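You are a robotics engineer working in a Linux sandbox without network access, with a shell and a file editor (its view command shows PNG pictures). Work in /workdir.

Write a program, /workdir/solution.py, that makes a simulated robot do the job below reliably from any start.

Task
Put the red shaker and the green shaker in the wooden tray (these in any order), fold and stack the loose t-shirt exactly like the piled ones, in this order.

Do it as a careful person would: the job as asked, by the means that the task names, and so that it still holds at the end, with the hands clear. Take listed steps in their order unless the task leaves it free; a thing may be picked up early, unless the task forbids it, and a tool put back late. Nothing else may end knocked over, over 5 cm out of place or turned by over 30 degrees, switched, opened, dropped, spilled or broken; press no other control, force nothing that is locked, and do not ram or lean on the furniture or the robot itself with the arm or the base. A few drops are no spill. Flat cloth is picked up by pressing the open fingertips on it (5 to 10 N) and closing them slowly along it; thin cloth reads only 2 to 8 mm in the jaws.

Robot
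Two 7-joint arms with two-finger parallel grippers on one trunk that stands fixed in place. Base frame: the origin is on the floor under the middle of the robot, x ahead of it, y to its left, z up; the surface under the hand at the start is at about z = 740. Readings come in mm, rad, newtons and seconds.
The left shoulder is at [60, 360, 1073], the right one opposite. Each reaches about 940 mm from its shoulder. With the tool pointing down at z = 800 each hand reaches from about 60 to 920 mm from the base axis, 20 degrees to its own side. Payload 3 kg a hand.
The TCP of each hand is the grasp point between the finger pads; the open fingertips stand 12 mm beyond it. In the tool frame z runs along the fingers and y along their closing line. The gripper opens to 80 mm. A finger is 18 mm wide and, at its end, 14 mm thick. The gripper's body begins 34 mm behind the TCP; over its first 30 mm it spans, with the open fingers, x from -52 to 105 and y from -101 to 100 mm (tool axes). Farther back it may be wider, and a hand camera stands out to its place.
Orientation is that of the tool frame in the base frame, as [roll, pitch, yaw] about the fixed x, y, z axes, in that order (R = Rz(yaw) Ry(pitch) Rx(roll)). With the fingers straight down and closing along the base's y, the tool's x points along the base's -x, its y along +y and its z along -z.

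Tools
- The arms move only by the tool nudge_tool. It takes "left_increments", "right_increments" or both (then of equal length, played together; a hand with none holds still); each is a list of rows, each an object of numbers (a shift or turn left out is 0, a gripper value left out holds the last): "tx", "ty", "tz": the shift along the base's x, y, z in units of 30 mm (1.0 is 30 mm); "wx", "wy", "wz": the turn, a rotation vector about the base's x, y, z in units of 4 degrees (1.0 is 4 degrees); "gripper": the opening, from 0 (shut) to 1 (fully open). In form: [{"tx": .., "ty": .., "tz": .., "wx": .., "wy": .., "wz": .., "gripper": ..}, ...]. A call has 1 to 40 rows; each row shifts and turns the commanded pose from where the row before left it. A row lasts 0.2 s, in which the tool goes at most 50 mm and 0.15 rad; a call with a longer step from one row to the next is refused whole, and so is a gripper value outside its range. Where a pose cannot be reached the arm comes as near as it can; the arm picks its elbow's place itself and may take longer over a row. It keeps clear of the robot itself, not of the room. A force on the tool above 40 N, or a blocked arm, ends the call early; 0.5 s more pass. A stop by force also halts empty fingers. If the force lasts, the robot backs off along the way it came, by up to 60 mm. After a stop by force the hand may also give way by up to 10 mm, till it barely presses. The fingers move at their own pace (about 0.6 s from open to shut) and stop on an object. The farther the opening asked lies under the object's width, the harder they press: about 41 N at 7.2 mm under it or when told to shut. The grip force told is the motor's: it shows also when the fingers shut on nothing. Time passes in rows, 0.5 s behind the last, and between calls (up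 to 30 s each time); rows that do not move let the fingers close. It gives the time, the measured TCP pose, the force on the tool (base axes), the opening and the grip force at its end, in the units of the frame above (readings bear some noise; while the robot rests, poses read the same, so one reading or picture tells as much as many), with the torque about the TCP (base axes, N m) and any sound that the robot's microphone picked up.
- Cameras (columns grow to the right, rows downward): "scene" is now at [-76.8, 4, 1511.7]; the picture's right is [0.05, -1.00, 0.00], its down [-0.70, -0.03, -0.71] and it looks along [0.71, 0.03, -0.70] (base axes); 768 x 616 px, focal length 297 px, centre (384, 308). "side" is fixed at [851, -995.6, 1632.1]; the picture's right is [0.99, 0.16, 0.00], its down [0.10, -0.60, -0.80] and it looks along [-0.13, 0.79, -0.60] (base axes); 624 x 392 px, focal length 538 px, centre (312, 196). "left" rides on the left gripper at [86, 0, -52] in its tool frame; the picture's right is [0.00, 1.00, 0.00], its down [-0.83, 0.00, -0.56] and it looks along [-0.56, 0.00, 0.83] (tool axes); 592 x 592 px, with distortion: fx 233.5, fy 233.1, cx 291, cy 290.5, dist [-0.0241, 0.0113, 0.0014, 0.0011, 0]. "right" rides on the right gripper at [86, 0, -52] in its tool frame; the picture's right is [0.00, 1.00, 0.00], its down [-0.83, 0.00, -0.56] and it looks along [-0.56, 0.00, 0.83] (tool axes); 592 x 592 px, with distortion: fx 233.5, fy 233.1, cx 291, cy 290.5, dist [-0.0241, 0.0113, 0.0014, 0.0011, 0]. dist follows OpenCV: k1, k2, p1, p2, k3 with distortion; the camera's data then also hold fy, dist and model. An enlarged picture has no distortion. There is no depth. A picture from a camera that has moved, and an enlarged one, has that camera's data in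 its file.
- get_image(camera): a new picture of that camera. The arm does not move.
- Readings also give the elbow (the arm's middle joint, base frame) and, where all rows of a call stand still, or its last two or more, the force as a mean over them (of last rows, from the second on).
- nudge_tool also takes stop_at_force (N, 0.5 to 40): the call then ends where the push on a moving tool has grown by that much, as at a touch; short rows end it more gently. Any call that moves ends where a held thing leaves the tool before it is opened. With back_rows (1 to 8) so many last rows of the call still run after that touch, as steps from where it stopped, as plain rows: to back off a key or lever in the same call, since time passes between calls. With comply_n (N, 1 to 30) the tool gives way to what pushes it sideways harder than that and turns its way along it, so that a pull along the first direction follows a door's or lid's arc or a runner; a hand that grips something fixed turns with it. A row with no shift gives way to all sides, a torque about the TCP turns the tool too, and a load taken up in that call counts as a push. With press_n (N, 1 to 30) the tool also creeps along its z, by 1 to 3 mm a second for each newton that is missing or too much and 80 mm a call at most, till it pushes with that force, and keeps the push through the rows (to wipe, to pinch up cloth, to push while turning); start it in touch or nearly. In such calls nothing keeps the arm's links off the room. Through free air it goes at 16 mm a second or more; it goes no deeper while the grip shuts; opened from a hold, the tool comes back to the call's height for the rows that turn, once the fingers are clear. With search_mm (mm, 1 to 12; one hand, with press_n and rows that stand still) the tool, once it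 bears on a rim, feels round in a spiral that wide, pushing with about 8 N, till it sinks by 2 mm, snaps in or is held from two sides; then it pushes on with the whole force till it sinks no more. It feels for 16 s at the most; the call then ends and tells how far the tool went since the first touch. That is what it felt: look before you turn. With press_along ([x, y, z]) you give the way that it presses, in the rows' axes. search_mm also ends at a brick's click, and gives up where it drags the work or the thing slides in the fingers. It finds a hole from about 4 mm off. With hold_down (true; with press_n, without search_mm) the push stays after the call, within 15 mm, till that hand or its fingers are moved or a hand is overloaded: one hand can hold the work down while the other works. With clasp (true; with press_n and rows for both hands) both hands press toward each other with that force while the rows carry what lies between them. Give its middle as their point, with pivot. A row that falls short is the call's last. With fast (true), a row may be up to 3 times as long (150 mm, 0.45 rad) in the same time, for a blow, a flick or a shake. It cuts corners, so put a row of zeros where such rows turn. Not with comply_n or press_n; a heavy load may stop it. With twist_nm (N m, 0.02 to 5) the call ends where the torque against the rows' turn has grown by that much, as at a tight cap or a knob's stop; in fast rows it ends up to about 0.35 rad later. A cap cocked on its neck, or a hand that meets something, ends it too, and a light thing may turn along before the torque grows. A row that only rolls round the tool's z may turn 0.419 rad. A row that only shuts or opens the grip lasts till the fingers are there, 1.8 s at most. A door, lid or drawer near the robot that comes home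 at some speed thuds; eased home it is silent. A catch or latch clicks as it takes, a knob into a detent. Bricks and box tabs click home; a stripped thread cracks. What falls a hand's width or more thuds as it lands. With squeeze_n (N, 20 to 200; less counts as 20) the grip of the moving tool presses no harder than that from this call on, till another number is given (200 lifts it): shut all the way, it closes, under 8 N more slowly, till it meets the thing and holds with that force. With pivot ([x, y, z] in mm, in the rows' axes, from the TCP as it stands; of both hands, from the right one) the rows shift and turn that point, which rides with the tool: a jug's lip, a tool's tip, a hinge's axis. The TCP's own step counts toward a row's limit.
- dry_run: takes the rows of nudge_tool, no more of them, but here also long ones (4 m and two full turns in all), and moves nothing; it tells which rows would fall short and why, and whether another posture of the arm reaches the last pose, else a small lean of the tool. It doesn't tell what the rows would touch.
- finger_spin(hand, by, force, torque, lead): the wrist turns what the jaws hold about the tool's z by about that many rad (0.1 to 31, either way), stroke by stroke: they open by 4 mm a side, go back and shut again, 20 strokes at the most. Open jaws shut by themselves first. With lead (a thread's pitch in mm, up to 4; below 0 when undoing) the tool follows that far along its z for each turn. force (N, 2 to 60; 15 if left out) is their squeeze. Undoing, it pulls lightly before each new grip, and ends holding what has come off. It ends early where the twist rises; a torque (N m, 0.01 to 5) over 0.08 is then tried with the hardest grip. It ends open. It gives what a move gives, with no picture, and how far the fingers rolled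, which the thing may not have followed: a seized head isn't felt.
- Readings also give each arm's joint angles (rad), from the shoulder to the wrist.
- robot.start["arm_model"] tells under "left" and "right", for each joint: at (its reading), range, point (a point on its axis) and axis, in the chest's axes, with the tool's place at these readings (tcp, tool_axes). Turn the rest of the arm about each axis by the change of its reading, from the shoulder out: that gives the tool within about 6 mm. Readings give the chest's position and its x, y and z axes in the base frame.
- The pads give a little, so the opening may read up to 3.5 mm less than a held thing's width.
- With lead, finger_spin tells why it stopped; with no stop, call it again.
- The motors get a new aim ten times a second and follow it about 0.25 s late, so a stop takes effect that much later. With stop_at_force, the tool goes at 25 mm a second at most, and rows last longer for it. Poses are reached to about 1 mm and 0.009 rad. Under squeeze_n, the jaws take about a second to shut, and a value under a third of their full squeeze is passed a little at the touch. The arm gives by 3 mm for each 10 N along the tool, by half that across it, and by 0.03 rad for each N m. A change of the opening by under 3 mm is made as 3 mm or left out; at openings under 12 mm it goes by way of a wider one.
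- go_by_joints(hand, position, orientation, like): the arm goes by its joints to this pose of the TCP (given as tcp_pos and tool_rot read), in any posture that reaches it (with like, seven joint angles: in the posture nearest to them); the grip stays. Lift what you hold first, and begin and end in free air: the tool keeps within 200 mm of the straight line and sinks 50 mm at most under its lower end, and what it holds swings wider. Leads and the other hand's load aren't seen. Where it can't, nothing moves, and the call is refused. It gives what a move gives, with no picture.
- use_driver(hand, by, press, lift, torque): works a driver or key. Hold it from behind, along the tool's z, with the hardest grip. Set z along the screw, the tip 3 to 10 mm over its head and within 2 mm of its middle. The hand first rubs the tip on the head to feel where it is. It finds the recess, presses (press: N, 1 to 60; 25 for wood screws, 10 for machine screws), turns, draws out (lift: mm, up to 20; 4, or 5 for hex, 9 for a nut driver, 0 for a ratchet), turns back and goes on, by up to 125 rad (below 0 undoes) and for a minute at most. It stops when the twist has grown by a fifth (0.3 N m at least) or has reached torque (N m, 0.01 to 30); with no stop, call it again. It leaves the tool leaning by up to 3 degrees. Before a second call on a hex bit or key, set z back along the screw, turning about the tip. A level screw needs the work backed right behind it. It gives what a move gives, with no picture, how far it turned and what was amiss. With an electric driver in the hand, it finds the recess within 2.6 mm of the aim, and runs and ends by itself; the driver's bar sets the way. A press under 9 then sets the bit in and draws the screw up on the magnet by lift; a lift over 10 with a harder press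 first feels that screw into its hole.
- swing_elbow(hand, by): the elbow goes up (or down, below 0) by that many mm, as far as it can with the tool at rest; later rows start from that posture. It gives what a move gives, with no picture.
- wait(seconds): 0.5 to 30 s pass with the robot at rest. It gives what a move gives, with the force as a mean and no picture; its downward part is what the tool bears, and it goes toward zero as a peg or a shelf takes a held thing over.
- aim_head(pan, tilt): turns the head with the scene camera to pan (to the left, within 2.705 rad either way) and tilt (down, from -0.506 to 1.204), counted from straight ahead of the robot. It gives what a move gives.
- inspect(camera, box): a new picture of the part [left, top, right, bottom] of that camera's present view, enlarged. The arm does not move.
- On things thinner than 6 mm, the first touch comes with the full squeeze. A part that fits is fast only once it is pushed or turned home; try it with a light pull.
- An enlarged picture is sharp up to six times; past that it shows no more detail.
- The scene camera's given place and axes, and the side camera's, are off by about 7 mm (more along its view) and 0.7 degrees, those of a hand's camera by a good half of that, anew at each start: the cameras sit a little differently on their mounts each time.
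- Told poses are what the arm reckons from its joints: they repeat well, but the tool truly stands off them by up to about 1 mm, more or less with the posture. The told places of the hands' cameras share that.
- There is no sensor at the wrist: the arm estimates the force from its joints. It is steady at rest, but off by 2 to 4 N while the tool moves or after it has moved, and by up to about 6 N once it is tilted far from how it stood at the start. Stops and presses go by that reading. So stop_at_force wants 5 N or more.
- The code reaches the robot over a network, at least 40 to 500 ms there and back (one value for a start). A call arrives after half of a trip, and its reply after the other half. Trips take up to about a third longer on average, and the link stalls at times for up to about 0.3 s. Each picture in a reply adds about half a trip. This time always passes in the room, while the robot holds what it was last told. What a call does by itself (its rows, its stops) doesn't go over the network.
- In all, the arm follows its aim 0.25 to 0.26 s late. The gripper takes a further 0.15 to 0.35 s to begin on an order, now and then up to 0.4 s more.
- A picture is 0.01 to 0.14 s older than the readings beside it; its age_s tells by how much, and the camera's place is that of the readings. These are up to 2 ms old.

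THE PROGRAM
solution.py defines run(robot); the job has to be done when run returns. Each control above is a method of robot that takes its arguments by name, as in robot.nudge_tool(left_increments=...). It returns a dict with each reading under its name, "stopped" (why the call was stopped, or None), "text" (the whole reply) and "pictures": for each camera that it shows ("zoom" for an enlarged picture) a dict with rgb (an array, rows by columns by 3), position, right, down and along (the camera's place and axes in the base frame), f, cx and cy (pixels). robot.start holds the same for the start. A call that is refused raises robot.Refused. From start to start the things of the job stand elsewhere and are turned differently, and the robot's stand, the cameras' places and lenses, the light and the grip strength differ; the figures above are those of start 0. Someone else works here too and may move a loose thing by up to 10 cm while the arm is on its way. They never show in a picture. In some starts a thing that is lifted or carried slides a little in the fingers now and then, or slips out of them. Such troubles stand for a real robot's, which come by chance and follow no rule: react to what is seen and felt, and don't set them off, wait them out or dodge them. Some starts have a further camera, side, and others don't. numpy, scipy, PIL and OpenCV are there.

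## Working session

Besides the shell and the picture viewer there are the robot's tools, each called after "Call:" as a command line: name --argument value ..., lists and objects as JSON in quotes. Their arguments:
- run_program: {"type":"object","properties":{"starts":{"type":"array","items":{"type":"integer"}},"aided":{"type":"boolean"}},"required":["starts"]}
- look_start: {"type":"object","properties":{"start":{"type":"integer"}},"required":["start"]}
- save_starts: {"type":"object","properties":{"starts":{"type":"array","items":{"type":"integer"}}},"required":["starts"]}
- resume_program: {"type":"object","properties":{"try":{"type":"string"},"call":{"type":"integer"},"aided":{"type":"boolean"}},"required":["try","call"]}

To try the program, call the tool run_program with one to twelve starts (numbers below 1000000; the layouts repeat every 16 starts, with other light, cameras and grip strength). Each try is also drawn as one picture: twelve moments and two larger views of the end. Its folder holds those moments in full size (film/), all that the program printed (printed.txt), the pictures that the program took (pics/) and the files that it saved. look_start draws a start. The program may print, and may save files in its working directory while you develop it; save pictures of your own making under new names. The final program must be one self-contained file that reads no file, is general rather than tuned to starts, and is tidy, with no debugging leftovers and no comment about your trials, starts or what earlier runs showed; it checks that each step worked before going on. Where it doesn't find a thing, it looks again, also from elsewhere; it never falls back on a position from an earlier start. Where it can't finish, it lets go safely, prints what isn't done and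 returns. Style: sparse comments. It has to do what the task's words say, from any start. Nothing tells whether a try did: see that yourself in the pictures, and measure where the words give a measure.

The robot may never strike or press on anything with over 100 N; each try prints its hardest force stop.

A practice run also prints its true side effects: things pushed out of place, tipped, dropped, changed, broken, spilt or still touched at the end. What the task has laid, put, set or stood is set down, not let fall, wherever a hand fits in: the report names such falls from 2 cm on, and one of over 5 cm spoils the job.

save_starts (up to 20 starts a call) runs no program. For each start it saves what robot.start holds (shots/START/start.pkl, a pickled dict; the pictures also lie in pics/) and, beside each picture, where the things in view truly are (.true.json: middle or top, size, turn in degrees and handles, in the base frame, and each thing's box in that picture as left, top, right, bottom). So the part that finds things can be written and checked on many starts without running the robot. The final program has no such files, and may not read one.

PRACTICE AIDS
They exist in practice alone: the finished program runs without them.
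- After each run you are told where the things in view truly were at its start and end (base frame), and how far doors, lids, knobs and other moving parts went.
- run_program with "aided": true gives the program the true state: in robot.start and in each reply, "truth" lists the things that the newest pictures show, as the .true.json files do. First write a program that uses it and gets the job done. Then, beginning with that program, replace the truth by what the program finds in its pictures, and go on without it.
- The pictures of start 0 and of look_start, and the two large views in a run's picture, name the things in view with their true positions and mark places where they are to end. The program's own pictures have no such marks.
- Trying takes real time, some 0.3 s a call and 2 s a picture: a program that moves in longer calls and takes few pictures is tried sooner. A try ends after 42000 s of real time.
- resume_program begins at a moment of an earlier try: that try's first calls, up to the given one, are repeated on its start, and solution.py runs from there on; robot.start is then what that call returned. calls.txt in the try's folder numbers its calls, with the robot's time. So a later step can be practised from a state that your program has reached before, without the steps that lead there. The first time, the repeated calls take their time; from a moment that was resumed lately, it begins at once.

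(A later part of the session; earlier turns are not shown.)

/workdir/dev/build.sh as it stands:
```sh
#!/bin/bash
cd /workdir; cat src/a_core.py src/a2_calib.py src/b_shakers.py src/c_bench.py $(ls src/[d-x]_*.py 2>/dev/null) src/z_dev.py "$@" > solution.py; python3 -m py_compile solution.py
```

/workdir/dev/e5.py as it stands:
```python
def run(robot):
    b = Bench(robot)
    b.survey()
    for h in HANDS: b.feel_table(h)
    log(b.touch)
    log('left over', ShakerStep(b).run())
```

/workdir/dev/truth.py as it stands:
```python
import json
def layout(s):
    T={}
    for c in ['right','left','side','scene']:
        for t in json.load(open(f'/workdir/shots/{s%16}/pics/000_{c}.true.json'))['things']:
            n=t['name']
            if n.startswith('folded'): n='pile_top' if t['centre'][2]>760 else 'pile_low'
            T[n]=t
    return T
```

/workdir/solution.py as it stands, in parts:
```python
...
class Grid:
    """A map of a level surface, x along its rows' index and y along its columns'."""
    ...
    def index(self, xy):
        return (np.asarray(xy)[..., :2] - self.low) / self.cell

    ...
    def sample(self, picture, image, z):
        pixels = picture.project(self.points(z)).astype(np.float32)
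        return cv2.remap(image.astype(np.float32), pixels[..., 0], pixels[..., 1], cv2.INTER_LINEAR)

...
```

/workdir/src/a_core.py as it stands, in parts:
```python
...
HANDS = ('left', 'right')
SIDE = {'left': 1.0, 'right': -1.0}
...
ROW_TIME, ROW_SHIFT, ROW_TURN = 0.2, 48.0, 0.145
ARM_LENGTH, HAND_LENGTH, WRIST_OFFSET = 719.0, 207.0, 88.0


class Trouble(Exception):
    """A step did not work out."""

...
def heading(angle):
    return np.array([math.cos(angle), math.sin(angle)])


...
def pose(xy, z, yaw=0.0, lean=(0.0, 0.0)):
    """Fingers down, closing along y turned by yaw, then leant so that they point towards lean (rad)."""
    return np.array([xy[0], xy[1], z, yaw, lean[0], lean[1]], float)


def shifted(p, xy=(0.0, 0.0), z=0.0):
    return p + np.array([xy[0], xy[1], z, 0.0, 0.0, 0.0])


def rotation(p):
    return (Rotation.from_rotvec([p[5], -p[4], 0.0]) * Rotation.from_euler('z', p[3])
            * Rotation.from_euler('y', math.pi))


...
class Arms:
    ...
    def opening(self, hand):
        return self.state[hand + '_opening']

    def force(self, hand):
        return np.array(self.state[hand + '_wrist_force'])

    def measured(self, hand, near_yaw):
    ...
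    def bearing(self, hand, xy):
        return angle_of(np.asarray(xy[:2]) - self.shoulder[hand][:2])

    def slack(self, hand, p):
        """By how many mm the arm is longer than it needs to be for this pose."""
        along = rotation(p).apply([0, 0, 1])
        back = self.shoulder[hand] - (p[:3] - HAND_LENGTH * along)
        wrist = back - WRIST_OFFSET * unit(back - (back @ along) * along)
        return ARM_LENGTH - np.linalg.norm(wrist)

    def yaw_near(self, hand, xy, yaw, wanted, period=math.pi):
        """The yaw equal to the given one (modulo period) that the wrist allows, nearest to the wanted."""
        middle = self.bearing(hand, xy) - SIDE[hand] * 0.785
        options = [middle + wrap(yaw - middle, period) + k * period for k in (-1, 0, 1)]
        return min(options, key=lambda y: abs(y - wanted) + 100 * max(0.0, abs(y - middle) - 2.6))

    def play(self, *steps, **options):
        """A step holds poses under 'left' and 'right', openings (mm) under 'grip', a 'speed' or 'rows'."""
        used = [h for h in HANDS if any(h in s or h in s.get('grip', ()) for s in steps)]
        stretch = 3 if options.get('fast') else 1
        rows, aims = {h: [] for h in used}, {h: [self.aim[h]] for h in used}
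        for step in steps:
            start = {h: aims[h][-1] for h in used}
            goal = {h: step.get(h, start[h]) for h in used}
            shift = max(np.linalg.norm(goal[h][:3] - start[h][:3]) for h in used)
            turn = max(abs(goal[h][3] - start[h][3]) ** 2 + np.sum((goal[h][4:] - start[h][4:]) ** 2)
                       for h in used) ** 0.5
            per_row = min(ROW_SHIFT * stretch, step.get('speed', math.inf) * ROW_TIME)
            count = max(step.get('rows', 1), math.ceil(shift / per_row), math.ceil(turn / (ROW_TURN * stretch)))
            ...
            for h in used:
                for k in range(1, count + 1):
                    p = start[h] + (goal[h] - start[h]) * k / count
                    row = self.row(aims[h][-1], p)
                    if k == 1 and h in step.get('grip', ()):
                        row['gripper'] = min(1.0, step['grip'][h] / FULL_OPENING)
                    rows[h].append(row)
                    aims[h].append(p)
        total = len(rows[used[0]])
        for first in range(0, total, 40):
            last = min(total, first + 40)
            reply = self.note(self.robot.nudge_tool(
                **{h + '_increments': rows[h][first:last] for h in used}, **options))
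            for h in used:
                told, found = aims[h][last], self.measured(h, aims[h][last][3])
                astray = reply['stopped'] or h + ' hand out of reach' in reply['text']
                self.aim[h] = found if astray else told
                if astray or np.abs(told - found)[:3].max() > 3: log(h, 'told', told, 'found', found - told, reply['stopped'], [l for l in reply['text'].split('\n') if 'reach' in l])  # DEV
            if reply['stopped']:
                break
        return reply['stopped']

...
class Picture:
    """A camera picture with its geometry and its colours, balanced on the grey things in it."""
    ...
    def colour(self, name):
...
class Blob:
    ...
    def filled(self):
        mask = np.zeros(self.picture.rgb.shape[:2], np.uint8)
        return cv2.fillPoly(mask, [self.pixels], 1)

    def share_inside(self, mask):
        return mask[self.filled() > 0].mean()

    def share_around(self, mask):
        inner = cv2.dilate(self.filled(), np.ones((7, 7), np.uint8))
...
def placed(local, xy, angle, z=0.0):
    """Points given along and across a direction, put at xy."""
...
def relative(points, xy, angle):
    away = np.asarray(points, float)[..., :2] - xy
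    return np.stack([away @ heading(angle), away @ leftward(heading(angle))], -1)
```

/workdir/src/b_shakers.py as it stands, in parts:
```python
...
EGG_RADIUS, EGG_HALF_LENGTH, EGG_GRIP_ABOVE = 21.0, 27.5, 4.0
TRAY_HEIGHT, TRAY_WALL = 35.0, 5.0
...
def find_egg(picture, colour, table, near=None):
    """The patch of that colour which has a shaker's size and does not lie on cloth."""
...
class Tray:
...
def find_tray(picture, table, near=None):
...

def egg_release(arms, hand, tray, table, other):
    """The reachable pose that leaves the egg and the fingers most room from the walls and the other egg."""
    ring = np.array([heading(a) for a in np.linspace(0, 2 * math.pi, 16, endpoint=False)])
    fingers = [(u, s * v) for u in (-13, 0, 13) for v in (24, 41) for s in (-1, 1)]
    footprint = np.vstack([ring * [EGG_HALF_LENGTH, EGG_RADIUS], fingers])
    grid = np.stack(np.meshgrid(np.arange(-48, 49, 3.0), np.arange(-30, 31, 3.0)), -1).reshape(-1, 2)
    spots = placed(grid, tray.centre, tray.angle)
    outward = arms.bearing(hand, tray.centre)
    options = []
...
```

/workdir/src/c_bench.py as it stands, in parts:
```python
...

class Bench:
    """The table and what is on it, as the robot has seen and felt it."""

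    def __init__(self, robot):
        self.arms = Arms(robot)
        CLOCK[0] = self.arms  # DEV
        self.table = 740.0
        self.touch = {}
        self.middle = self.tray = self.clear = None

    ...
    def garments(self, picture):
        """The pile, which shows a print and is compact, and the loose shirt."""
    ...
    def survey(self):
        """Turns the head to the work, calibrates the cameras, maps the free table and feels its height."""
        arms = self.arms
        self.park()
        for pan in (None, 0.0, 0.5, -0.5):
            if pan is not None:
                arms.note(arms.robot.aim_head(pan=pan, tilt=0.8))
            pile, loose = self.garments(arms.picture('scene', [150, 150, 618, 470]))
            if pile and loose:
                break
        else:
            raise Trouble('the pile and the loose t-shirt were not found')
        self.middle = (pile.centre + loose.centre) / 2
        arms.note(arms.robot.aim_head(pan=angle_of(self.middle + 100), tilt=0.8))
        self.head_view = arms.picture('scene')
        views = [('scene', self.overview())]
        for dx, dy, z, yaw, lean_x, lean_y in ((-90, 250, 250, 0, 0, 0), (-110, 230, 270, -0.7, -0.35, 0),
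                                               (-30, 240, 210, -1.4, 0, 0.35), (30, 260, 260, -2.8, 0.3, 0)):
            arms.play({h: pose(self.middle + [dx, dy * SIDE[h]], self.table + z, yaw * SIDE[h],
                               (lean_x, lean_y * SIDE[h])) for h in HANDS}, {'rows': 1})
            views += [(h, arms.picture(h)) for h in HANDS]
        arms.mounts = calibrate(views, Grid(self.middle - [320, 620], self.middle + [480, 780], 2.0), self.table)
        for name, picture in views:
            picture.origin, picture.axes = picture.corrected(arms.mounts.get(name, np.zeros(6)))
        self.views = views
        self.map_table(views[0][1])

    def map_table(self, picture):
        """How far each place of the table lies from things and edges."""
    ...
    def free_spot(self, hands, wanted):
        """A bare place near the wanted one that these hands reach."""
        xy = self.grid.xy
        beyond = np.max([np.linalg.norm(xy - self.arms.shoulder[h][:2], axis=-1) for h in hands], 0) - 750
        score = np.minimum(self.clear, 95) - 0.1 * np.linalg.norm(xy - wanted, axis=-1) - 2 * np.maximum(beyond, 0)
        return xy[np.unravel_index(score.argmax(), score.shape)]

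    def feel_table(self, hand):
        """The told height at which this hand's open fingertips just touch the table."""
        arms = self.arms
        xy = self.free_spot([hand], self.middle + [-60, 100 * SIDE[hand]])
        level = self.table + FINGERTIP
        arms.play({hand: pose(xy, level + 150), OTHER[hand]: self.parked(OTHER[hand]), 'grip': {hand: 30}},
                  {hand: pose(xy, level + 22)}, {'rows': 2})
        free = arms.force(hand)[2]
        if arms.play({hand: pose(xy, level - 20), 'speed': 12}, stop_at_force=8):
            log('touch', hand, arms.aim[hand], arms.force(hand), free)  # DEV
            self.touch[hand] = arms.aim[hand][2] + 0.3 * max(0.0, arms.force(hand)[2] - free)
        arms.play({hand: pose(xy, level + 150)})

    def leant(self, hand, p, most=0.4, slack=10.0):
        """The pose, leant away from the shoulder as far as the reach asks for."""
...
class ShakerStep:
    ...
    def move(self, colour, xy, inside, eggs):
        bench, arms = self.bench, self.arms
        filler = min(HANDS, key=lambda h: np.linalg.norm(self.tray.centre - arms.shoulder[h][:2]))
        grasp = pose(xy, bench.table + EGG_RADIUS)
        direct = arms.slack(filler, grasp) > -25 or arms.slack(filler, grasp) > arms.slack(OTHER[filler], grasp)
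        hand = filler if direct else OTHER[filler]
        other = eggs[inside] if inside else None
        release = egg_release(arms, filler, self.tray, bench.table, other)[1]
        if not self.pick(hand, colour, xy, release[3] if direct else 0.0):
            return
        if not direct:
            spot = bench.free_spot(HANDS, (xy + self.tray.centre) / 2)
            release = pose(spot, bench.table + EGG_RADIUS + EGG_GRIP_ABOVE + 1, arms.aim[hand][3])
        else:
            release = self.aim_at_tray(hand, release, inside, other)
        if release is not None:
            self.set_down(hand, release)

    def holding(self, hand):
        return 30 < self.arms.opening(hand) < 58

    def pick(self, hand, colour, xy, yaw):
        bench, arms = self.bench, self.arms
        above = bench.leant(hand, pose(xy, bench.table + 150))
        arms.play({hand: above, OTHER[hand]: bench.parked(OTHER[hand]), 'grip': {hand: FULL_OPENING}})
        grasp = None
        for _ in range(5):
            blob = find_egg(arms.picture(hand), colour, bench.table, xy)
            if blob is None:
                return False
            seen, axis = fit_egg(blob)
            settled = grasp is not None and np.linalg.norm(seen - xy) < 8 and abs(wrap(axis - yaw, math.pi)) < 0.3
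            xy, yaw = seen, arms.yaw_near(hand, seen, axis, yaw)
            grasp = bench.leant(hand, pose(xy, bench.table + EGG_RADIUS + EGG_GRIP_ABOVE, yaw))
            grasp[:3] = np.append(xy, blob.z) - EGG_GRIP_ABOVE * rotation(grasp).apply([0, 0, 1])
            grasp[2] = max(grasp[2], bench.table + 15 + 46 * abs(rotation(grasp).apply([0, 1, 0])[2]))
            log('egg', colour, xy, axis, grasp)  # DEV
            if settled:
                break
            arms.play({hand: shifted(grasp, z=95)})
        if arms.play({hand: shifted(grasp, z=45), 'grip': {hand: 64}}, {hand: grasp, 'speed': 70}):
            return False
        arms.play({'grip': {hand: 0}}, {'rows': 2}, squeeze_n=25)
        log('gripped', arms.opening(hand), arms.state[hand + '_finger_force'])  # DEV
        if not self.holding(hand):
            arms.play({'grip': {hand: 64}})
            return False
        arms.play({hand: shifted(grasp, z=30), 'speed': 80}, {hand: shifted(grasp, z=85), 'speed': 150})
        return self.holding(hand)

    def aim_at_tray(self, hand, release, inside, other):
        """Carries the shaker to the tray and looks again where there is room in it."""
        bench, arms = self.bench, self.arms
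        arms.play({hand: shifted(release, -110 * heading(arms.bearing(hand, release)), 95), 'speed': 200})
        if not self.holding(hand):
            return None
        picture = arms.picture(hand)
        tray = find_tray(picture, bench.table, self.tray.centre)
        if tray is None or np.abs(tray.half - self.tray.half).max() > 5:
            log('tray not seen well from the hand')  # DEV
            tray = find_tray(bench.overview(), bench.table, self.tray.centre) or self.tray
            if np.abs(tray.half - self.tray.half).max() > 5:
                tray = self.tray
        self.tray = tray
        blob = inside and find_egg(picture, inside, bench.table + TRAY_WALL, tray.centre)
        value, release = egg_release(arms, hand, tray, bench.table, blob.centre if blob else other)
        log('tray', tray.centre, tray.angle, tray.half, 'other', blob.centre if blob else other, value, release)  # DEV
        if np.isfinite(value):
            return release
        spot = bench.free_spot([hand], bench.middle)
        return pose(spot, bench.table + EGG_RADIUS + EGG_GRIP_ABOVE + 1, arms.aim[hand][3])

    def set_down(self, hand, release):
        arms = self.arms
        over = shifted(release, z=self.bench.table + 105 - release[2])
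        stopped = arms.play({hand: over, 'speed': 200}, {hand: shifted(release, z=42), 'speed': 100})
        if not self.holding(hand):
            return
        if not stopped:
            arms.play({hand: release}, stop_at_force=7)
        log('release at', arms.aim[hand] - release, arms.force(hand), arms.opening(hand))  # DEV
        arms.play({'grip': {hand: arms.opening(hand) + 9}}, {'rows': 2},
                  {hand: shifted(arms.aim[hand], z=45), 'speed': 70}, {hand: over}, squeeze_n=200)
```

View /workdir/tmp/m.png

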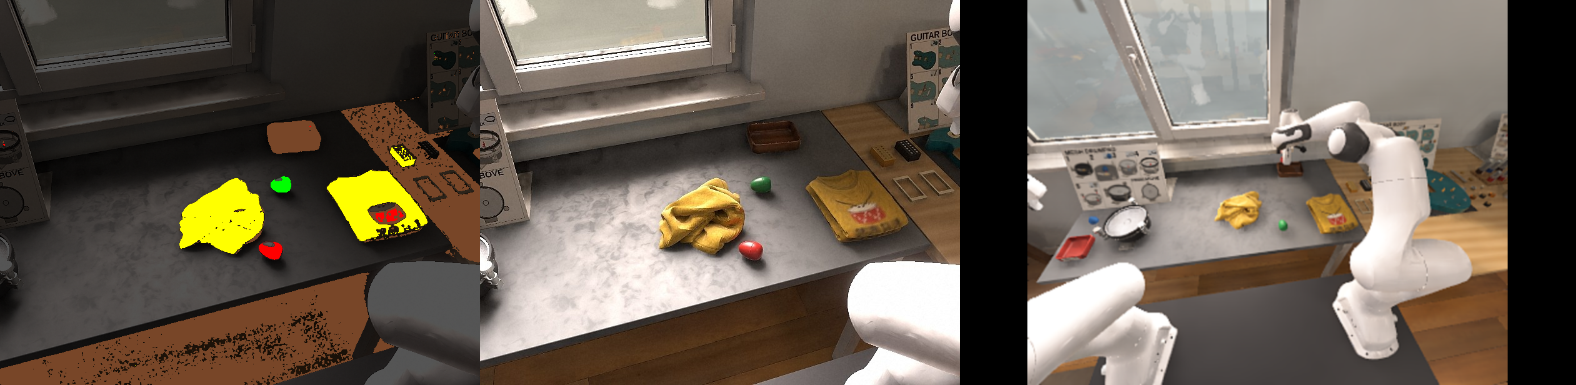

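```bash
cd /workdir; python3 - <<'EOF'
p='/workdir/src/a_core.py'; s=open(p).read()
s=s.replace("""ARM_LENGTH, HAND_LENGTH, WRIST_OFFSET = 719.0, 207.0, 88.0
""","""ARM_LENGTH, HAND_LENGTH, WRIST_OFFSET = 719.0, 207.0, 88.0
HAND_HULL = np.array([(x, y, z) for x in (-52, 45) for y in (-101, 101) for z in (-34, -110)]
                     + [(x, y, z) for x, z in ((85, -34), (108, -50), (108, -80)) for y in (-25, 25)]
                     + [(x, y, -280) for x in (-60, 60) for y in (-60, 60)], float)
""")
s=s.replace("""    def play(self, *steps, **options):
        \"\"\"A step holds poses under 'left' and 'right', openings (mm) under 'grip', a 'speed' or 'rows'.\"\"\"
        used = [h for h in HANDS if any(h in s or h in s.get('grip', ()) for s in steps)]
        stretch = 3 if options.get('fast') else 1
""","""    def plan(self, steps, stretch=1):
        \"\"\"A step holds poses under 'left' and 'right', openings (mm) under 'grip', a 'speed' or 'rows'.\"\"\"
        used = [h for h in HANDS if any(h in s or h in s.get('grip', ()) for s in steps)]
""")
s=s.replace("""        total = len(rows[used[0]])
        for first""","""        return rows, aims

    def feasible(self, *steps):
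        rows, _ = self.plan(steps)
        try:
            text = self.robot.dry_run(**{h + '_increments': r[:40] for h, r in rows.items()})['text']
        except self.robot.Refused:
            return False
        log('dry', text[:300])  # DEV
        return 'short by' not in text

    def arrived(self, hand, p, within=5.0):
        found = self.measured(hand, p[3])
        return np.linalg.norm(found[:3] - p[:3]) < within and np.abs(found[3:] - p[3:]).max() < within / 50

    def play(self, *steps, **options):
        \"\"\"Gives the reason if the robot stopped on the way.\"\"\"
        rows, aims = self.plan(steps, 3 if options.get('fast') else 1)
        used = list(rows)
        total = len(rows[used[0]])
        for first""")
s=s.replace("if astray or np.abs(told - found)[:3].max() > 3: log(h, 'told', told, 'found', found - told, reply['stopped'], [l for l in reply['text'].split('\\n') if 'reach' in l])","if astray or np.abs(told - found)[:3].max() > 6: log(h, 'told', told, 'found', found - told, (reply['stopped'] or '')[14:90], [l[60:] for l in reply['text'].split('\\n') if 'reach' in l])")
s=s.replace("""    def share_inside(self, mask):
        return mask[self.filled() > 0].mean()
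""","""    def share_inside(self, mask):
        hull = cv2.fillPoly(np.zeros(mask.shape, np.uint8), [cv2.convexHull(self.pixels)], 1)
        return mask[hull > 0].mean()
""")
open(p,'w').write(s)

p='/workdir/src/b_shakers.py'; s=open(p).read()
s=s[:s.index("def egg_release")]+'''def egg_releases(bench, hand, tray, other):
    """Poses for setting an egg down in the tray, those first that leave it and the fingers most room."""
    arms = bench.arms
    ring = np.array([heading(a) for a in np.linspace(0, 2 * math.pi, 16, endpoint=False)])
    fingers = [(u, s * v) for u in (-13, 0, 13) for v in (24, 41) for s in (-1, 1)]
    footprint = np.vstack([ring * [EGG_HALF_LENGTH, EGG_RADIUS], fingers])
    grid = np.stack(np.meshgrid(np.arange(-48, 49, 3.0), np.arange(-30, 31, 3.0)), -1).reshape(-1, 2)
    offsets = placed(grid, np.zeros(2), tray.angle)
    outward = arms.bearing(hand, tray.centre)
    farther = offsets @ heading(outward)
    options = []
    for way in outward + np.radians(np.arange(-90, 91, 7.5)):
        points = tray.centre + offsets[:, None] + placed(footprint, np.zeros(2), way)
        room = tray.room(points).min(1)
        if other is None:
            score = np.minimum(room, 5) + 0.12 * np.abs(grid[:, 0]) + 0.06 * farther
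        else:
            apart = np.linalg.norm(points - other, axis=-1).min(1) - EGG_RADIUS - 3
            score = np.minimum(np.minimum(room, 6), 0.5 * apart + 2) + 0.02 * (room + apart)
        for degrees, camera_up in ((0, False), (8, False), (15, False), (20, True), (25, True), (30, True), (35, True)):
            if degrees and abs(way - outward) > 1.1 or camera_up and SIDE[hand] * (outward - way) > 0.14:
                continue
            lean = math.radians(degrees)
            resting = TRAY_WALL + math.hypot(EGG_RADIUS * math.cos(lean), EGG_HALF_LENGTH * math.sin(lean))
            p = pose(tray.centre - EGG_GRIP_ABOVE * math.sin(lean) * heading(way), 0.0,
                     way - camera_up * SIDE[hand] * math.pi, lean * heading(way))
            hull = rotation(p).apply(HAND_HULL)
            p[2] = bench.table + max(resting + 2 + EGG_GRIP_ABOVE * math.cos(lean), TRAY_HEIGHT + 3 - hull[:, 2].min())
            possible = (arms.slack(hand, p) - farther > 4) & (p[0] + offsets[:, 0] + hull[:, 0].max() < bench.back)
            value = np.where(possible, score - 3 * lean - 0.5 * abs(way - outward), -np.inf)
            if value.max() > -12:
                options.append((value.max(), shifted(p, offsets[value.argmax()])))
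    return [p for _, p in sorted(options, key=lambda o: -o[0])]

'''
open(p,'w').write(s)

p='/workdir/src/c_bench.py'; s=open(p).read()
s=s.replace("""        self.map_table(views[0][1])

""","""        self.find_edges(views[0][1])
        self.map_table(views[0][1])

    def find_edges(self, picture):
        \"\"\"The table's near edge, and how far the hands may go towards the wall and its sill.\"\"\"
        grid = Grid(self.middle - [330, 100], self.middle + [620, 350], 2.0)
        x = grid.xy[:, 0, 0]
        floor = grid.sample(picture, picture.colour('brown'), self.table).mean(1) > 0.5
        foot = x[floor & (x < self.middle[0])].max(initial=x[0])
        self.front = foot + (foot - picture.origin[0]) * TABLE_THICKNESS / (picture.origin[2] - self.table)
        light = cv2.GaussianBlur(grid.sample(picture, picture.light, self.table), (0, 0), 1.5)
        step = np.median(np.gradient(light, axis=0), 1)
        step = np.abs(step - ndimage.median_filter(step, 21)) * (x > self.front + 480) * (x < self.front + 680)
        self.back = x[np.argmax(step > 0.6 * step.max())] - SILL_ROOM
        log('front', self.front, 'back', self.back)  # DEV

""")
s=s.replace("""class Bench:
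""","""TABLE_THICKNESS, SILL_ROOM = 25.0, 65.0


class Bench:
""")
s=s.replace("self.middle = self.tray = self.clear = None","self.middle = self.front = self.back = self.clear = None")
s=s.replace("""        log('touch', hand, arms.aim[hand], arms.force(hand), free)  # DEV
""","").replace("""                  {hand: pose(xy, level + 22)}, {'rows': 2})
        free = arms.force(hand)[2]
""","""                  {hand: pose(xy, level + 14)}, {'rows': 1})
""").replace("""            self.touch[hand] = arms.aim[hand][2] + 0.3 * max(0.0, arms.force(hand)[2] - free)
""","""            self.touch[hand] = arms.aim[hand][2]
""").replace("""stop_at_force=8):
    ""","""stop_at_force=8):
    """)
s=s.replace("""            log('touch', hand, arms.aim[hand], arms.force(hand), free)  # DEV
""","")
a=s.index("        other = eggs[inside] if inside else None"); b=s.index("    def holding")
s=s[:a]+'''        other = eggs[inside] if inside else None
        releases = egg_releases(bench, filler, self.tray, other)
        if not releases:
            raise Trouble('the tray is out of reach')
        if not self.pick(hand, colour, xy, releases[0][3] if direct else 0.0):
            return
        if direct:
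            for release in self.aim_at_tray(hand, releases[0], inside, other)[:6]:
                if not self.holding(hand) or self.set_down(hand, release):
                    return
        for _ in range(3):
            if self.holding(hand):
                spot = bench.free_spot(HANDS, (xy + self.tray.centre) / 2)
                yaw = arms.yaw_near(hand, spot, 0.0, 0.0)
                self.set_down(hand, pose(spot, bench.table + EGG_RADIUS + EGG_GRIP_ABOVE + 1, yaw))
                xy = bench.middle - [100, 0]

'''+s[b:]
a=s.index("    def aim_at_tray")
s=s[:a]+'''    def aim_at_tray(self, hand, release, inside, other):
        """Carries the shaker to the tray and looks again where there is room in it."""
        bench, arms = self.bench, self.arms
        outward = arms.bearing(hand, release)
        camera_up = abs(release[3] - outward) > 1.8
        view = pose(self.tray.centre - (135 if camera_up else 60) * heading(outward), bench.table + 135,
                    outward - camera_up * SIDE[hand] * 3.0, camera_up * 0.5 * heading(outward))
        arms.play({hand: bench.leant(hand, view), 'speed': 200})
        if not self.holding(hand):
            return []
        picture = arms.picture(hand)
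        tray = find_tray(picture, bench.table, self.tray.centre)
        if tray is None or np.abs(tray.half - self.tray.half).max() > 5:
            log('tray not seen well from the hand')  # DEV
            arms.play({hand: shifted(arms.aim[hand], (-120, 0), 30), 'speed': 200})
            tray = find_tray(arms.picture(hand), bench.table, self.tray.centre)
        if tray is not None and np.abs(tray.half - self.tray.half).max() < 5:
            self.tray = tray
        blob = inside and find_egg(picture, inside, bench.table + TRAY_WALL, self.tray.centre)
        log('tray', self.tray.centre, self.tray.angle, self.tray.half, 'other', blob.centre if blob else other)  # DEV
        return egg_releases(bench, hand, self.tray, blob.centre if blob else other)

    def set_down(self, hand, release):
        """Opens the fingers only where the shaker is down; gives whether it let go."""
        arms = self.arms
        over = shifted(release, z=self.bench.table + 95 - release[2])
        way = [{hand: over, 'speed': 200}, {hand: shifted(release, z=42), 'speed': 80}]
        if not arms.feasible(*way, {hand: release}):
            return False
        if not arms.play(*way) and self.holding(hand):
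            arms.play({hand: release}, stop_at_force=7)
        log('release', release, 'at', arms.aim[hand] - release, arms.force(hand), arms.opening(hand))  # DEV
        down = arms.arrived(hand, release, 9)
        if down:
            arms.play({'grip': {hand: arms.opening(hand) + 9}}, {'rows': 2}, squeeze_n=200)
        arms.play({hand: shifted(arms.aim[hand], z=45), 'speed': 70}, {hand: over})
        return down

'''
s=s.replace("""            grasp = bench.leant(hand, pose(xy, bench.table + EGG_RADIUS + EGG_GRIP_ABOVE, yaw))
""","""            grasp = bench.leant(hand, pose(xy, bench.table + EGG_RADIUS + EGG_GRIP_ABOVE, yaw))
            if xy[0] + rotation(grasp).apply(HAND_HULL)[:, 0].max() > bench.back:
                yaw = grasp[3] = arms.yaw_near(hand, seen, axis, 0.0)
""")
s=s.replace("""        if arms.play({hand: shifted(grasp, z=45), 'grip': {hand: 64}}, {hand: grasp, 'speed': 70}):
            return False
""","""        arms.play({hand: shifted(grasp, z=45), 'grip': {hand: 64}}, {hand: grasp, 'speed': 70})
        if not arms.arrived(hand, grasp, 8):
            return False
""")
open(p,'w').write(s)
EOF
dev/build.sh dev/e5.py; cat > dev/t_edge.py <<'EOF'
import sys,pickle,glob; sys.path.insert(0,'dev')
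exec(open('solution.py').read())
def log(*a): pass
from truth import layout
class R: pass
r=R(); r.start=pickle.load(open('shots/0/start.pkl','rb'))
for f in sorted(glob.glob('runs/005*/p03.pkl')+glob.glob('runs/006*/p03.pkl')+glob.glob('runs/004*/s2.pkl')):
    s=int(f.split('start')[1].split('/')[0]); T=layout(s); off=T['tension nut']['centre'][0]-599 if 'tension nut' in T else 0
    d=pickle.load(open(f,'rb')); P=Picture(d[0]); b=Bench(r); pile,loose=b.garments(P)
    if not(pile and loose): print(f,'none'); continue
    b.middle=(pile.centre+loose.centre)/2; b.find_edges(P); print(s,round(b.front-off),round(b.back+65-off),end=' | ')
print()
for s in range(16):
    T=layout(s); t=T['shaker tray']; tr=Tray.__new__(Tray); tr.centre=np.array(t['top'][:2]); tr.angle=math.radians(t['yaw']); tr.half=np.array([74.,54]); b.back=985+(T['tension nut']['centre'][0]-599 if 'tension nut' in T else 0)
    p=egg_releases(b,'right',tr,None); q=egg_releases(b,'right',tr,p[0][:2]+p[0][4:]*25); print(s,len(p),len(q),relative(p[0][:2],tr.centre,tr.angle).round(),p[0][2:],relative(q[0][:2],tr.centre,tr.angle).round(),q[0][2:])
EOF
python3 dev/t_edge.py
```

```text
16 446 1039 | 17 445 1031 | 18 456 1057 | 19 466 1075 | 20 439 1020 | 21 450 1045 | 22 435 1015 | 23 458 1055 | 24 437 1032 | 25 438 1036 | 26 460 1063 | 27 452 1045 | 19 465 1074 | 20 439 1020 | 22 434 1014 | 27 452 1045 | 29 454 1059 | 31 453 1057 | 12 451 1047 | 15 461 1065 | 2 436 1018 | runs/006_start20/p03.pkl none
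6 446 1041 | 9 436 1016 | 
0 40 36 [20.  4.] [779.97   3.41   0.59   0.16] [-21. -16.] [772.62   3.41   0.34   0.09]
1 74 74 [-25.   1.] [779.97   3.41   0.59   0.16] [22. -4.] [772.36   0.14   0.26   0.04]
2 99 99 [-29.   2.] [772.62   3.54   0.32   0.13] [24. -0.] [772.11   0.26   0.13   0.04]
3 99 99 [21. 15.] [772.     0.09   0.     0.  ] [-36.   0.] [772.    -0.96   0.     0.  ]
4 51 48 [21. 11.] [772.11   0.     0.14   0.  ] [-22. -20.] [774.56   2.75   0.48  -0.2 ]
5 96 85 [-20.  11.] [772.62   3.47   0.33   0.11] [37. -0.] [772.36   1.11   0.12   0.23]
6 48 47 [31. -1.] [772.93   3.59   0.39   0.19] [25.  2.] [772.93   3.46   0.41   0.14]
7 74 72 [21. 11.] [772.36   0.29   0.25   0.07] [-21. -19.] [772.11   0.02   0.14   0.  ]
8 43 40 [-21.  13.] [779.97   3.38   0.59   0.14] [ 18. -16.] [772.62   3.38   0.34   0.08]
9 8 8 [-27. -23.] [779.97   3.17   0.61   0.02] [ 30. -26.] [779.97   3.17   0.61   0.02]
10 62 60 [-21.  13.] [779.97   3.28   0.61   0.08] [ 18. -16.] [772.36   0.14   0.26   0.04]
11 65 61 [-21.  10.] [772.93   3.45   0.42   0.13] [ 21. -16.] [772.36   0.57   0.22   0.14]
12 44 41 [20.  1.] [779.97   3.41   0.59   0.16] [-22. -16.] [772.62   3.41   0.34   0.09]
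13 99 99 [-36.  -0.] [772.     0.84   0.     0.  ] [27. -0.] [772.     0.57   0.     0.  ]
14 83 81 [-21.  14.] [772.36   0.32   0.25   0.08] [ 21. -16.] [772.11   0.58   0.12   0.08]
15 18 17 [-21. -13.] [772.36  -0.02   0.26  -0.  ] [-21. -13.] [772.36  -0.02   0.26  -0.  ]
```

```bash
cd /workdir; ls; ls src dev runs; wc -l src/*; cat dev/build.sh
```

```text
__pycache__
dev
pics
runs
shots
solution.py
src
start0
tmp
dev:
build.sh
cs.py
e1.py
e2.py
e3.py
e4.py
e5.py
lib0.py
mont.py
o1.py
t_cal.py
t_col.py
t_edge.py
t_map.py
t_sh.py
truth.py

runs:
002_start0
003_start0
004_start16
004_start17
004_start18
004_start19
004_start20
004_start21
004_start22
004_start23
004_start24
004_start25
004_start26
004_start27
005_start19
005_start20
005_start22
005_start27
005_start29
005_start31
006_start12
006_start15
006_start2
006_start20
006_start6
006_start9

src:
a2_calib.py
a_core.py
b_shakers.py
c_bench.py
z_dev.py
  108 src/a2_calib.py
  312 src/a_core.py
  109 src/b_shakers.py
  261 src/c_bench.py
   15 src/z_dev.py
  805 total
#!/bin/bash
cd /workdir; cat src/a_core.py src/a2_calib.py src/b_shakers.py src/c_bench.py $(ls src/[d-x]_*.py 2>/dev/null) src/z_dev.py "$@" > solution.py; python3 -m py_compile solution.py
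```

```bash
cd /workdir; cat src/a_core.py
```

```text
"""Puts two egg shakers in a tray, then spreads, folds and stacks a t-shirt."""
import math
import pickle, time  # DEV

import cv2
import numpy as np
from scipy import ndimage, optimize
from scipy.spatial.transform import Rotation

HANDS = ('left', 'right')
SIDE = {'left': 1.0, 'right': -1.0}
OTHER = {'left': 'right', 'right': 'left'}
FINGERTIP = 12.0
FULL_OPENING = 80.0
ROW_TIME, ROW_SHIFT, ROW_TURN = 0.2, 48.0, 0.145
ARM_LENGTH, HAND_LENGTH, WRIST_OFFSET = 719.0, 207.0, 88.0
HAND_HULL = np.array([(x, y, z) for x in (-52, 45) for y in (-101, 101) for z in (-34, -110)]
                     + [(x, y, z) for x, z in ((85, -34), (108, -50), (108, -80)) for y in (-25, 25)]
                     + [(x, y, -280) for x in (-60, 60) for y in (-60, 60)], float)


class Trouble(Exception):
    """A step did not work out."""


def unit(v):
    v = np.asarray(v, float)
    return v / max(np.linalg.norm(v), 1e-9)


def heading(angle):
    return np.array([math.cos(angle), math.sin(angle)])


def angle_of(v):
    return math.atan2(v[1], v[0])


def leftward(v):
    return np.array([-v[1], v[0]])


def wrap(angle, period=2 * math.pi):
    return (angle + period / 2) % period - period / 2


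def pose(xy, z, yaw=0.0, lean=(0.0, 0.0)):
    """Fingers down, closing along y turned by yaw, then leant so that they point towards lean (rad)."""
    return np.array([xy[0], xy[1], z, yaw, lean[0], lean[1]], float)


def shifted(p, xy=(0.0, 0.0), z=0.0):
    return p + np.array([xy[0], xy[1], z, 0.0, 0.0, 0.0])


def rotation(p):
    return (Rotation.from_rotvec([p[5], -p[4], 0.0]) * Rotation.from_euler('z', p[3])
            * Rotation.from_euler('y', math.pi))


# ---------------------------------------------------------------- arms

class Arms:
    """Plays paths of poses on both arms and keeps track of what they were told."""

    def __init__(self, robot):
        self.robot = robot
        self.state = dict(robot.start)
        chest = np.array(self.state['chest position'])
        self.shoulder = {h: chest + np.array(robot.start['arm_model'][h]['point'][0]) for h in HANDS}
        self.aim = {h: self.measured(h, 0.0) for h in HANDS}
        self.mounts = {}

    def note(self, reply):
        self.state.update(reply)
        return reply

    def opening(self, hand):
        return self.state[hand + '_opening']

    def force(self, hand):
        return np.array(self.state[hand + '_wrist_force'])

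    def measured(self, hand, near_yaw):
        turn = Rotation.from_euler('xyz', self.state[hand + '_tool_rot'])
        along = turn.apply([0, 0, 1])
        lean = unit(along[:2]) * math.acos(np.clip(-along[2], -1, 1))
        upright = Rotation.from_rotvec([lean[1], -lean[0], 0.0]).inv() * turn
        yaw = near_yaw + wrap(angle_of(upright.apply([-1, 0, 0])) - near_yaw)
        tcp = self.state[hand + '_tcp_pos']
        return pose(tcp, tcp[2], yaw, lean)

    def bearing(self, hand, xy):
        return angle_of(np.asarray(xy[:2]) - self.shoulder[hand][:2])

    def slack(self, hand, p):
        """By how many mm the arm is longer than it needs to be for this pose."""
        along = rotation(p).apply([0, 0, 1])
        back = self.shoulder[hand] - (p[:3] - HAND_LENGTH * along)
        wrist = back - WRIST_OFFSET * unit(back - (back @ along) * along)
        return ARM_LENGTH - np.linalg.norm(wrist)

    def yaw_near(self, hand, xy, yaw, wanted, period=math.pi):
        """The yaw equal to the given one (modulo period) that the wrist allows, nearest to the wanted."""
        middle = self.bearing(hand, xy) - SIDE[hand] * 0.785
        options = [middle + wrap(yaw - middle, period) + k * period for k in (-1, 0, 1)]
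        return min(options, key=lambda y: abs(y - wanted) + 100 * max(0.0, abs(y - middle) - 2.6))

    def plan(self, steps, stretch=1):
        """A step holds poses under 'left' and 'right', openings (mm) under 'grip', a 'speed' or 'rows'."""
        used = [h for h in HANDS if any(h in s or h in s.get('grip', ()) for s in steps)]
        rows, aims = {h: [] for h in used}, {h: [self.aim[h]] for h in used}
        for step in steps:
            start = {h: aims[h][-1] for h in used}
            goal = {h: step.get(h, start[h]) for h in used}
            shift = max(np.linalg.norm(goal[h][:3] - start[h][:3]) for h in used)
            turn = max(abs(goal[h][3] - start[h][3]) ** 2 + np.sum((goal[h][4:] - start[h][4:]) ** 2)
                       for h in used) ** 0.5
            per_row = min(ROW_SHIFT * stretch, step.get('speed', math.inf) * ROW_TIME)
            count = max(step.get('rows', 1), math.ceil(shift / per_row), math.ceil(turn / (ROW_TURN * stretch)))
            while max(self.row_turn(start[h], goal[h], count) for h in used) > ROW_TURN * stretch + 0.003:
                count += 1
            for h in used:
                for k in range(1, count + 1):
                    p = start[h] + (goal[h] - start[h]) * k / count
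                    row = self.row(aims[h][-1], p)
                    if k == 1 and h in step.get('grip', ()):
                        row['gripper'] = min(1.0, step['grip'][h] / FULL_OPENING)
                    rows[h].append(row)
                    aims[h].append(p)
        return rows, aims

    def feasible(self, *steps):
        rows, _ = self.plan(steps)
        try:
            text = self.robot.dry_run(**{h + '_increments': r[:40] for h, r in rows.items()})['text']
        except self.robot.Refused:
            return False
        log('dry', text[:300])  # DEV
        return 'short by' not in text

    def arrived(self, hand, p, within=5.0):
        found = self.measured(hand, p[3])
        return np.linalg.norm(found[:3] - p[:3]) < within and np.abs(found[3:] - p[3:]).max() < within / 50

    def play(self, *steps, **options):
        """Gives the reason if the robot stopped on the way."""
        rows, aims = self.plan(steps, 3 if options.get('fast') else 1)
        used = list(rows)
        total = len(rows[used[0]])
        for first in range(0, total, 40):
            last = min(total, first + 40)
            reply = self.note(self.robot.nudge_tool(
                **{h + '_increments': rows[h][first:last] for h in used}, **options))
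            for h in used:
                told, found = aims[h][last], self.measured(h, aims[h][last][3])
                astray = reply['stopped'] or h + ' hand out of reach' in reply['text']
                self.aim[h] = found if astray else told
                if astray or np.abs(told - found)[:3].max() > 6: log(h, 'told', told, 'found', found - told, (reply['stopped'] or '')[14:90], [l[60:] for l in reply['text'].split('\n') if 'reach' in l])  # DEV
            if reply['stopped']:
                break
        return reply['stopped']

    @staticmethod
    def row(a, b):
        turn = np.degrees((rotation(b) * rotation(a).inv()).as_rotvec()) / 4
        values = [*((b[:3] - a[:3]) / 30), *turn]
        return {k: float(v) for k, v in zip(('tx', 'ty', 'tz', 'wx', 'wy', 'wz'), values) if abs(v) > 1e-7}

    @staticmethod
    def row_turn(a, b, count):
        turns = [rotation(a + (b - a) * k / count) for k in range(count + 1)]
        return max((q * p.inv()).magnitude() for p, q in zip(turns, turns[1:]))

    def picture(self, camera, box=None):
        if box is None:
            reply = self.robot.get_image(camera=camera)
        else:
            reply = self.robot.inspect(camera=camera, box=[int(round(v)) for v in box])
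        data = self.note(reply)['pictures'][camera if box is None else 'zoom']
        keep(self, data, camera)  # DEV
        picture = Picture(data)
        if camera in self.mounts:
            picture.origin, picture.axes = picture.corrected(self.mounts[camera])
        return picture


# ---------------------------------------------------------------- pictures

class Picture:
    """A camera picture with its geometry and its colours, balanced on the grey things in it."""

    def __init__(self, data):
        self.rgb = np.asarray(data['rgb'])
        self.origin = np.array(data['position'], float)
        self.axes = np.array([data['right'], data['down'], data['along']], float)
        self.focal = np.array([data['f'], data.get('fy', data['f'])], float)
        self.centre = np.array([data['cx'], data['cy']], float)
        self.dist = np.array(data.get('dist', [0.0] * 5), float)
        self.size = np.array(self.rgb.shape[1::-1])
        level = np.log(cv2.GaussianBlur(self.rgb.astype(np.float32), (0, 0), 0.8) + 6)
        warm, blueless = level[..., 0] - level[..., 1], level[..., 1] - level[..., 2]
        grey = (np.hypot(warm, blueless) < 0.22) & (self.rgb.max(2) < 235) & (self.rgb.min(2) > 30)
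        if grey.sum() > 500:
            warm, blueless = warm - np.median(warm[grey]), blueless - np.median(blueless[grey])
        self.warm, self.blueless, self.light = warm, blueless, level.mean(2)

    def corrected(self, error):
        return self.origin + error[:3] @ self.axes, Rotation.from_rotvec(error[3:]).as_matrix() @ self.axes

    def colour(self, name):
        a, b = self.warm, self.blueless
        if name == 'red':
            return (a > 0.55) & (b < 0.5 * a - 0.05)
        if name == 'green':
            return (a < -0.25) & (b > 0.15)
        if name == 'yellow':
            return (b - a > np.where(self.rgb[..., 1] > 200, 0.22, 0.33)) & (a > -0.1)
        if name == 'print':
            return (a > 0.33) & (b < a + 0.05)
        if name == 'brown':
            return (a > 0.16) & (a < 0.8) & (b > 0.04) & (b < 1.3 * a + 0.1)
        return np.hypot(a, b) < 0.17

    def bend(self, q):
        k1, k2, p1, p2, k3 = self.dist
        x, y = q[..., 0], q[..., 1]
        r = np.minimum(x * x + y * y, 4.0)
        return np.stack([x * k + 2 * p1 * x * y + p2 * (r + 2 * x * x),
                         y * k + p1 * (r + 2 * y * y) + 2 * p2 * x * y], -1)

    def project(self, points):
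        local = (np.asarray(points, float) - self.origin) @ self.axes.T
        return self.bend(local[..., :2] / np.maximum(local[..., 2:], 1e-3)) * self.focal + self.centre

    def rays(self, pixels):
        bent = (np.asarray(pixels, float) - self.centre) / self.focal
        q = bent.copy()
        for _ in range(5):
            q += bent - self.bend(q)
        return np.concatenate([q, np.ones_like(q[..., :1])], -1) @ self.axes

    def on_level(self, pixels, z):
        rays = self.rays(pixels)
        reach = (z - self.origin[2]) / np.minimum(rays[..., 2:], -1e-3)
        return self.origin[:2] + rays[..., :2] * reach

    def onto_level(self, points, z):
        """Where points in space seem to lie on the level z."""
        away = np.asarray(points, float) - self.origin
        return self.origin[:2] + away[..., :2] * (z - self.origin[2]) / away[..., 2:]

    def box_round(self, points):
        pixels = self.project(points)
        return [*np.clip(pixels.min(0), 0, self.size - 9), *np.clip(pixels.max(0), 8, self.size - 1)]

    def blobs(self, mask, z, least=20):
        """The outlines of a mask's patches, in the picture and on the level z."""
        mask = cv2.morphologyEx(mask.astype(np.uint8), cv2.MORPH_OPEN, np.ones((3, 3), np.uint8))
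        found = cv2.findContours(mask, cv2.RETR_EXTERNAL, cv2.CHAIN_APPROX_NONE)[0]
        return [Blob(self, c[:, 0], z) for c in found if cv2.contourArea(c) >= least]


class Blob:
    def __init__(self, picture, pixels, z):
        self.picture, self.pixels, self.z = picture, pixels, z
        self.outline = picture.on_level(pixels, z)
        points = self.outline.astype(np.float32)
        moments = cv2.moments(points)
        self.area = max(abs(moments['m00']), 1e-6)
        self.centre = np.array([moments['m10'], moments['m01']]) / (moments['m00'] or 1e-6)
        self.solidity = self.area / max(cv2.contourArea(cv2.convexHull(points)), 1e-6)
        self.whole = bool(pixels.min() > 0 and (pixels.max(0) < picture.size - 1).all())

    def filled(self):
        mask = np.zeros(self.picture.rgb.shape[:2], np.uint8)
        return cv2.fillPoly(mask, [self.pixels], 1)

    def share_inside(self, mask):
        hull = cv2.fillPoly(np.zeros(mask.shape, np.uint8), [cv2.convexHull(self.pixels)], 1)
        return mask[hull > 0].mean()

    def share_around(self, mask):
        inner = cv2.dilate(self.filled(), np.ones((7, 7), np.uint8))
        return mask[cv2.dilate(inner, np.ones((7, 7), np.uint8)) > inner].mean()

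    def fit(self, model, guess):
        """Fits the hull of model(parameters), points in space, to the outline; gives them and the misfit."""
        ways = np.array([heading(a) for a in np.linspace(0, 2 * math.pi, 48, endpoint=False)])
        seen = (self.outline @ ways.T).max(0)

        def misfit(parameters):
            return (self.picture.onto_level(model(parameters), self.z) @ ways.T).max(0) - seen

        result = optimize.least_squares(misfit, guess, loss='soft_l1', f_scale=1.5, max_nfev=40)
        return result.x, float(np.sqrt(np.mean(result.fun ** 2)))


def placed(local, xy, angle, z=0.0):
    """Points given along and across a direction, put at xy."""
    local = np.asarray(local, float)
    world = local.copy()
    world[..., :2] = xy + local[..., :1] * heading(angle) + local[..., 1:2] * leftward(heading(angle))
    world[..., 2:] += z
    return world


def relative(points, xy, angle):
    away = np.asarray(points, float)[..., :2] - xy
    return np.stack([away @ heading(angle), away @ leftward(heading(angle))], -1)
```

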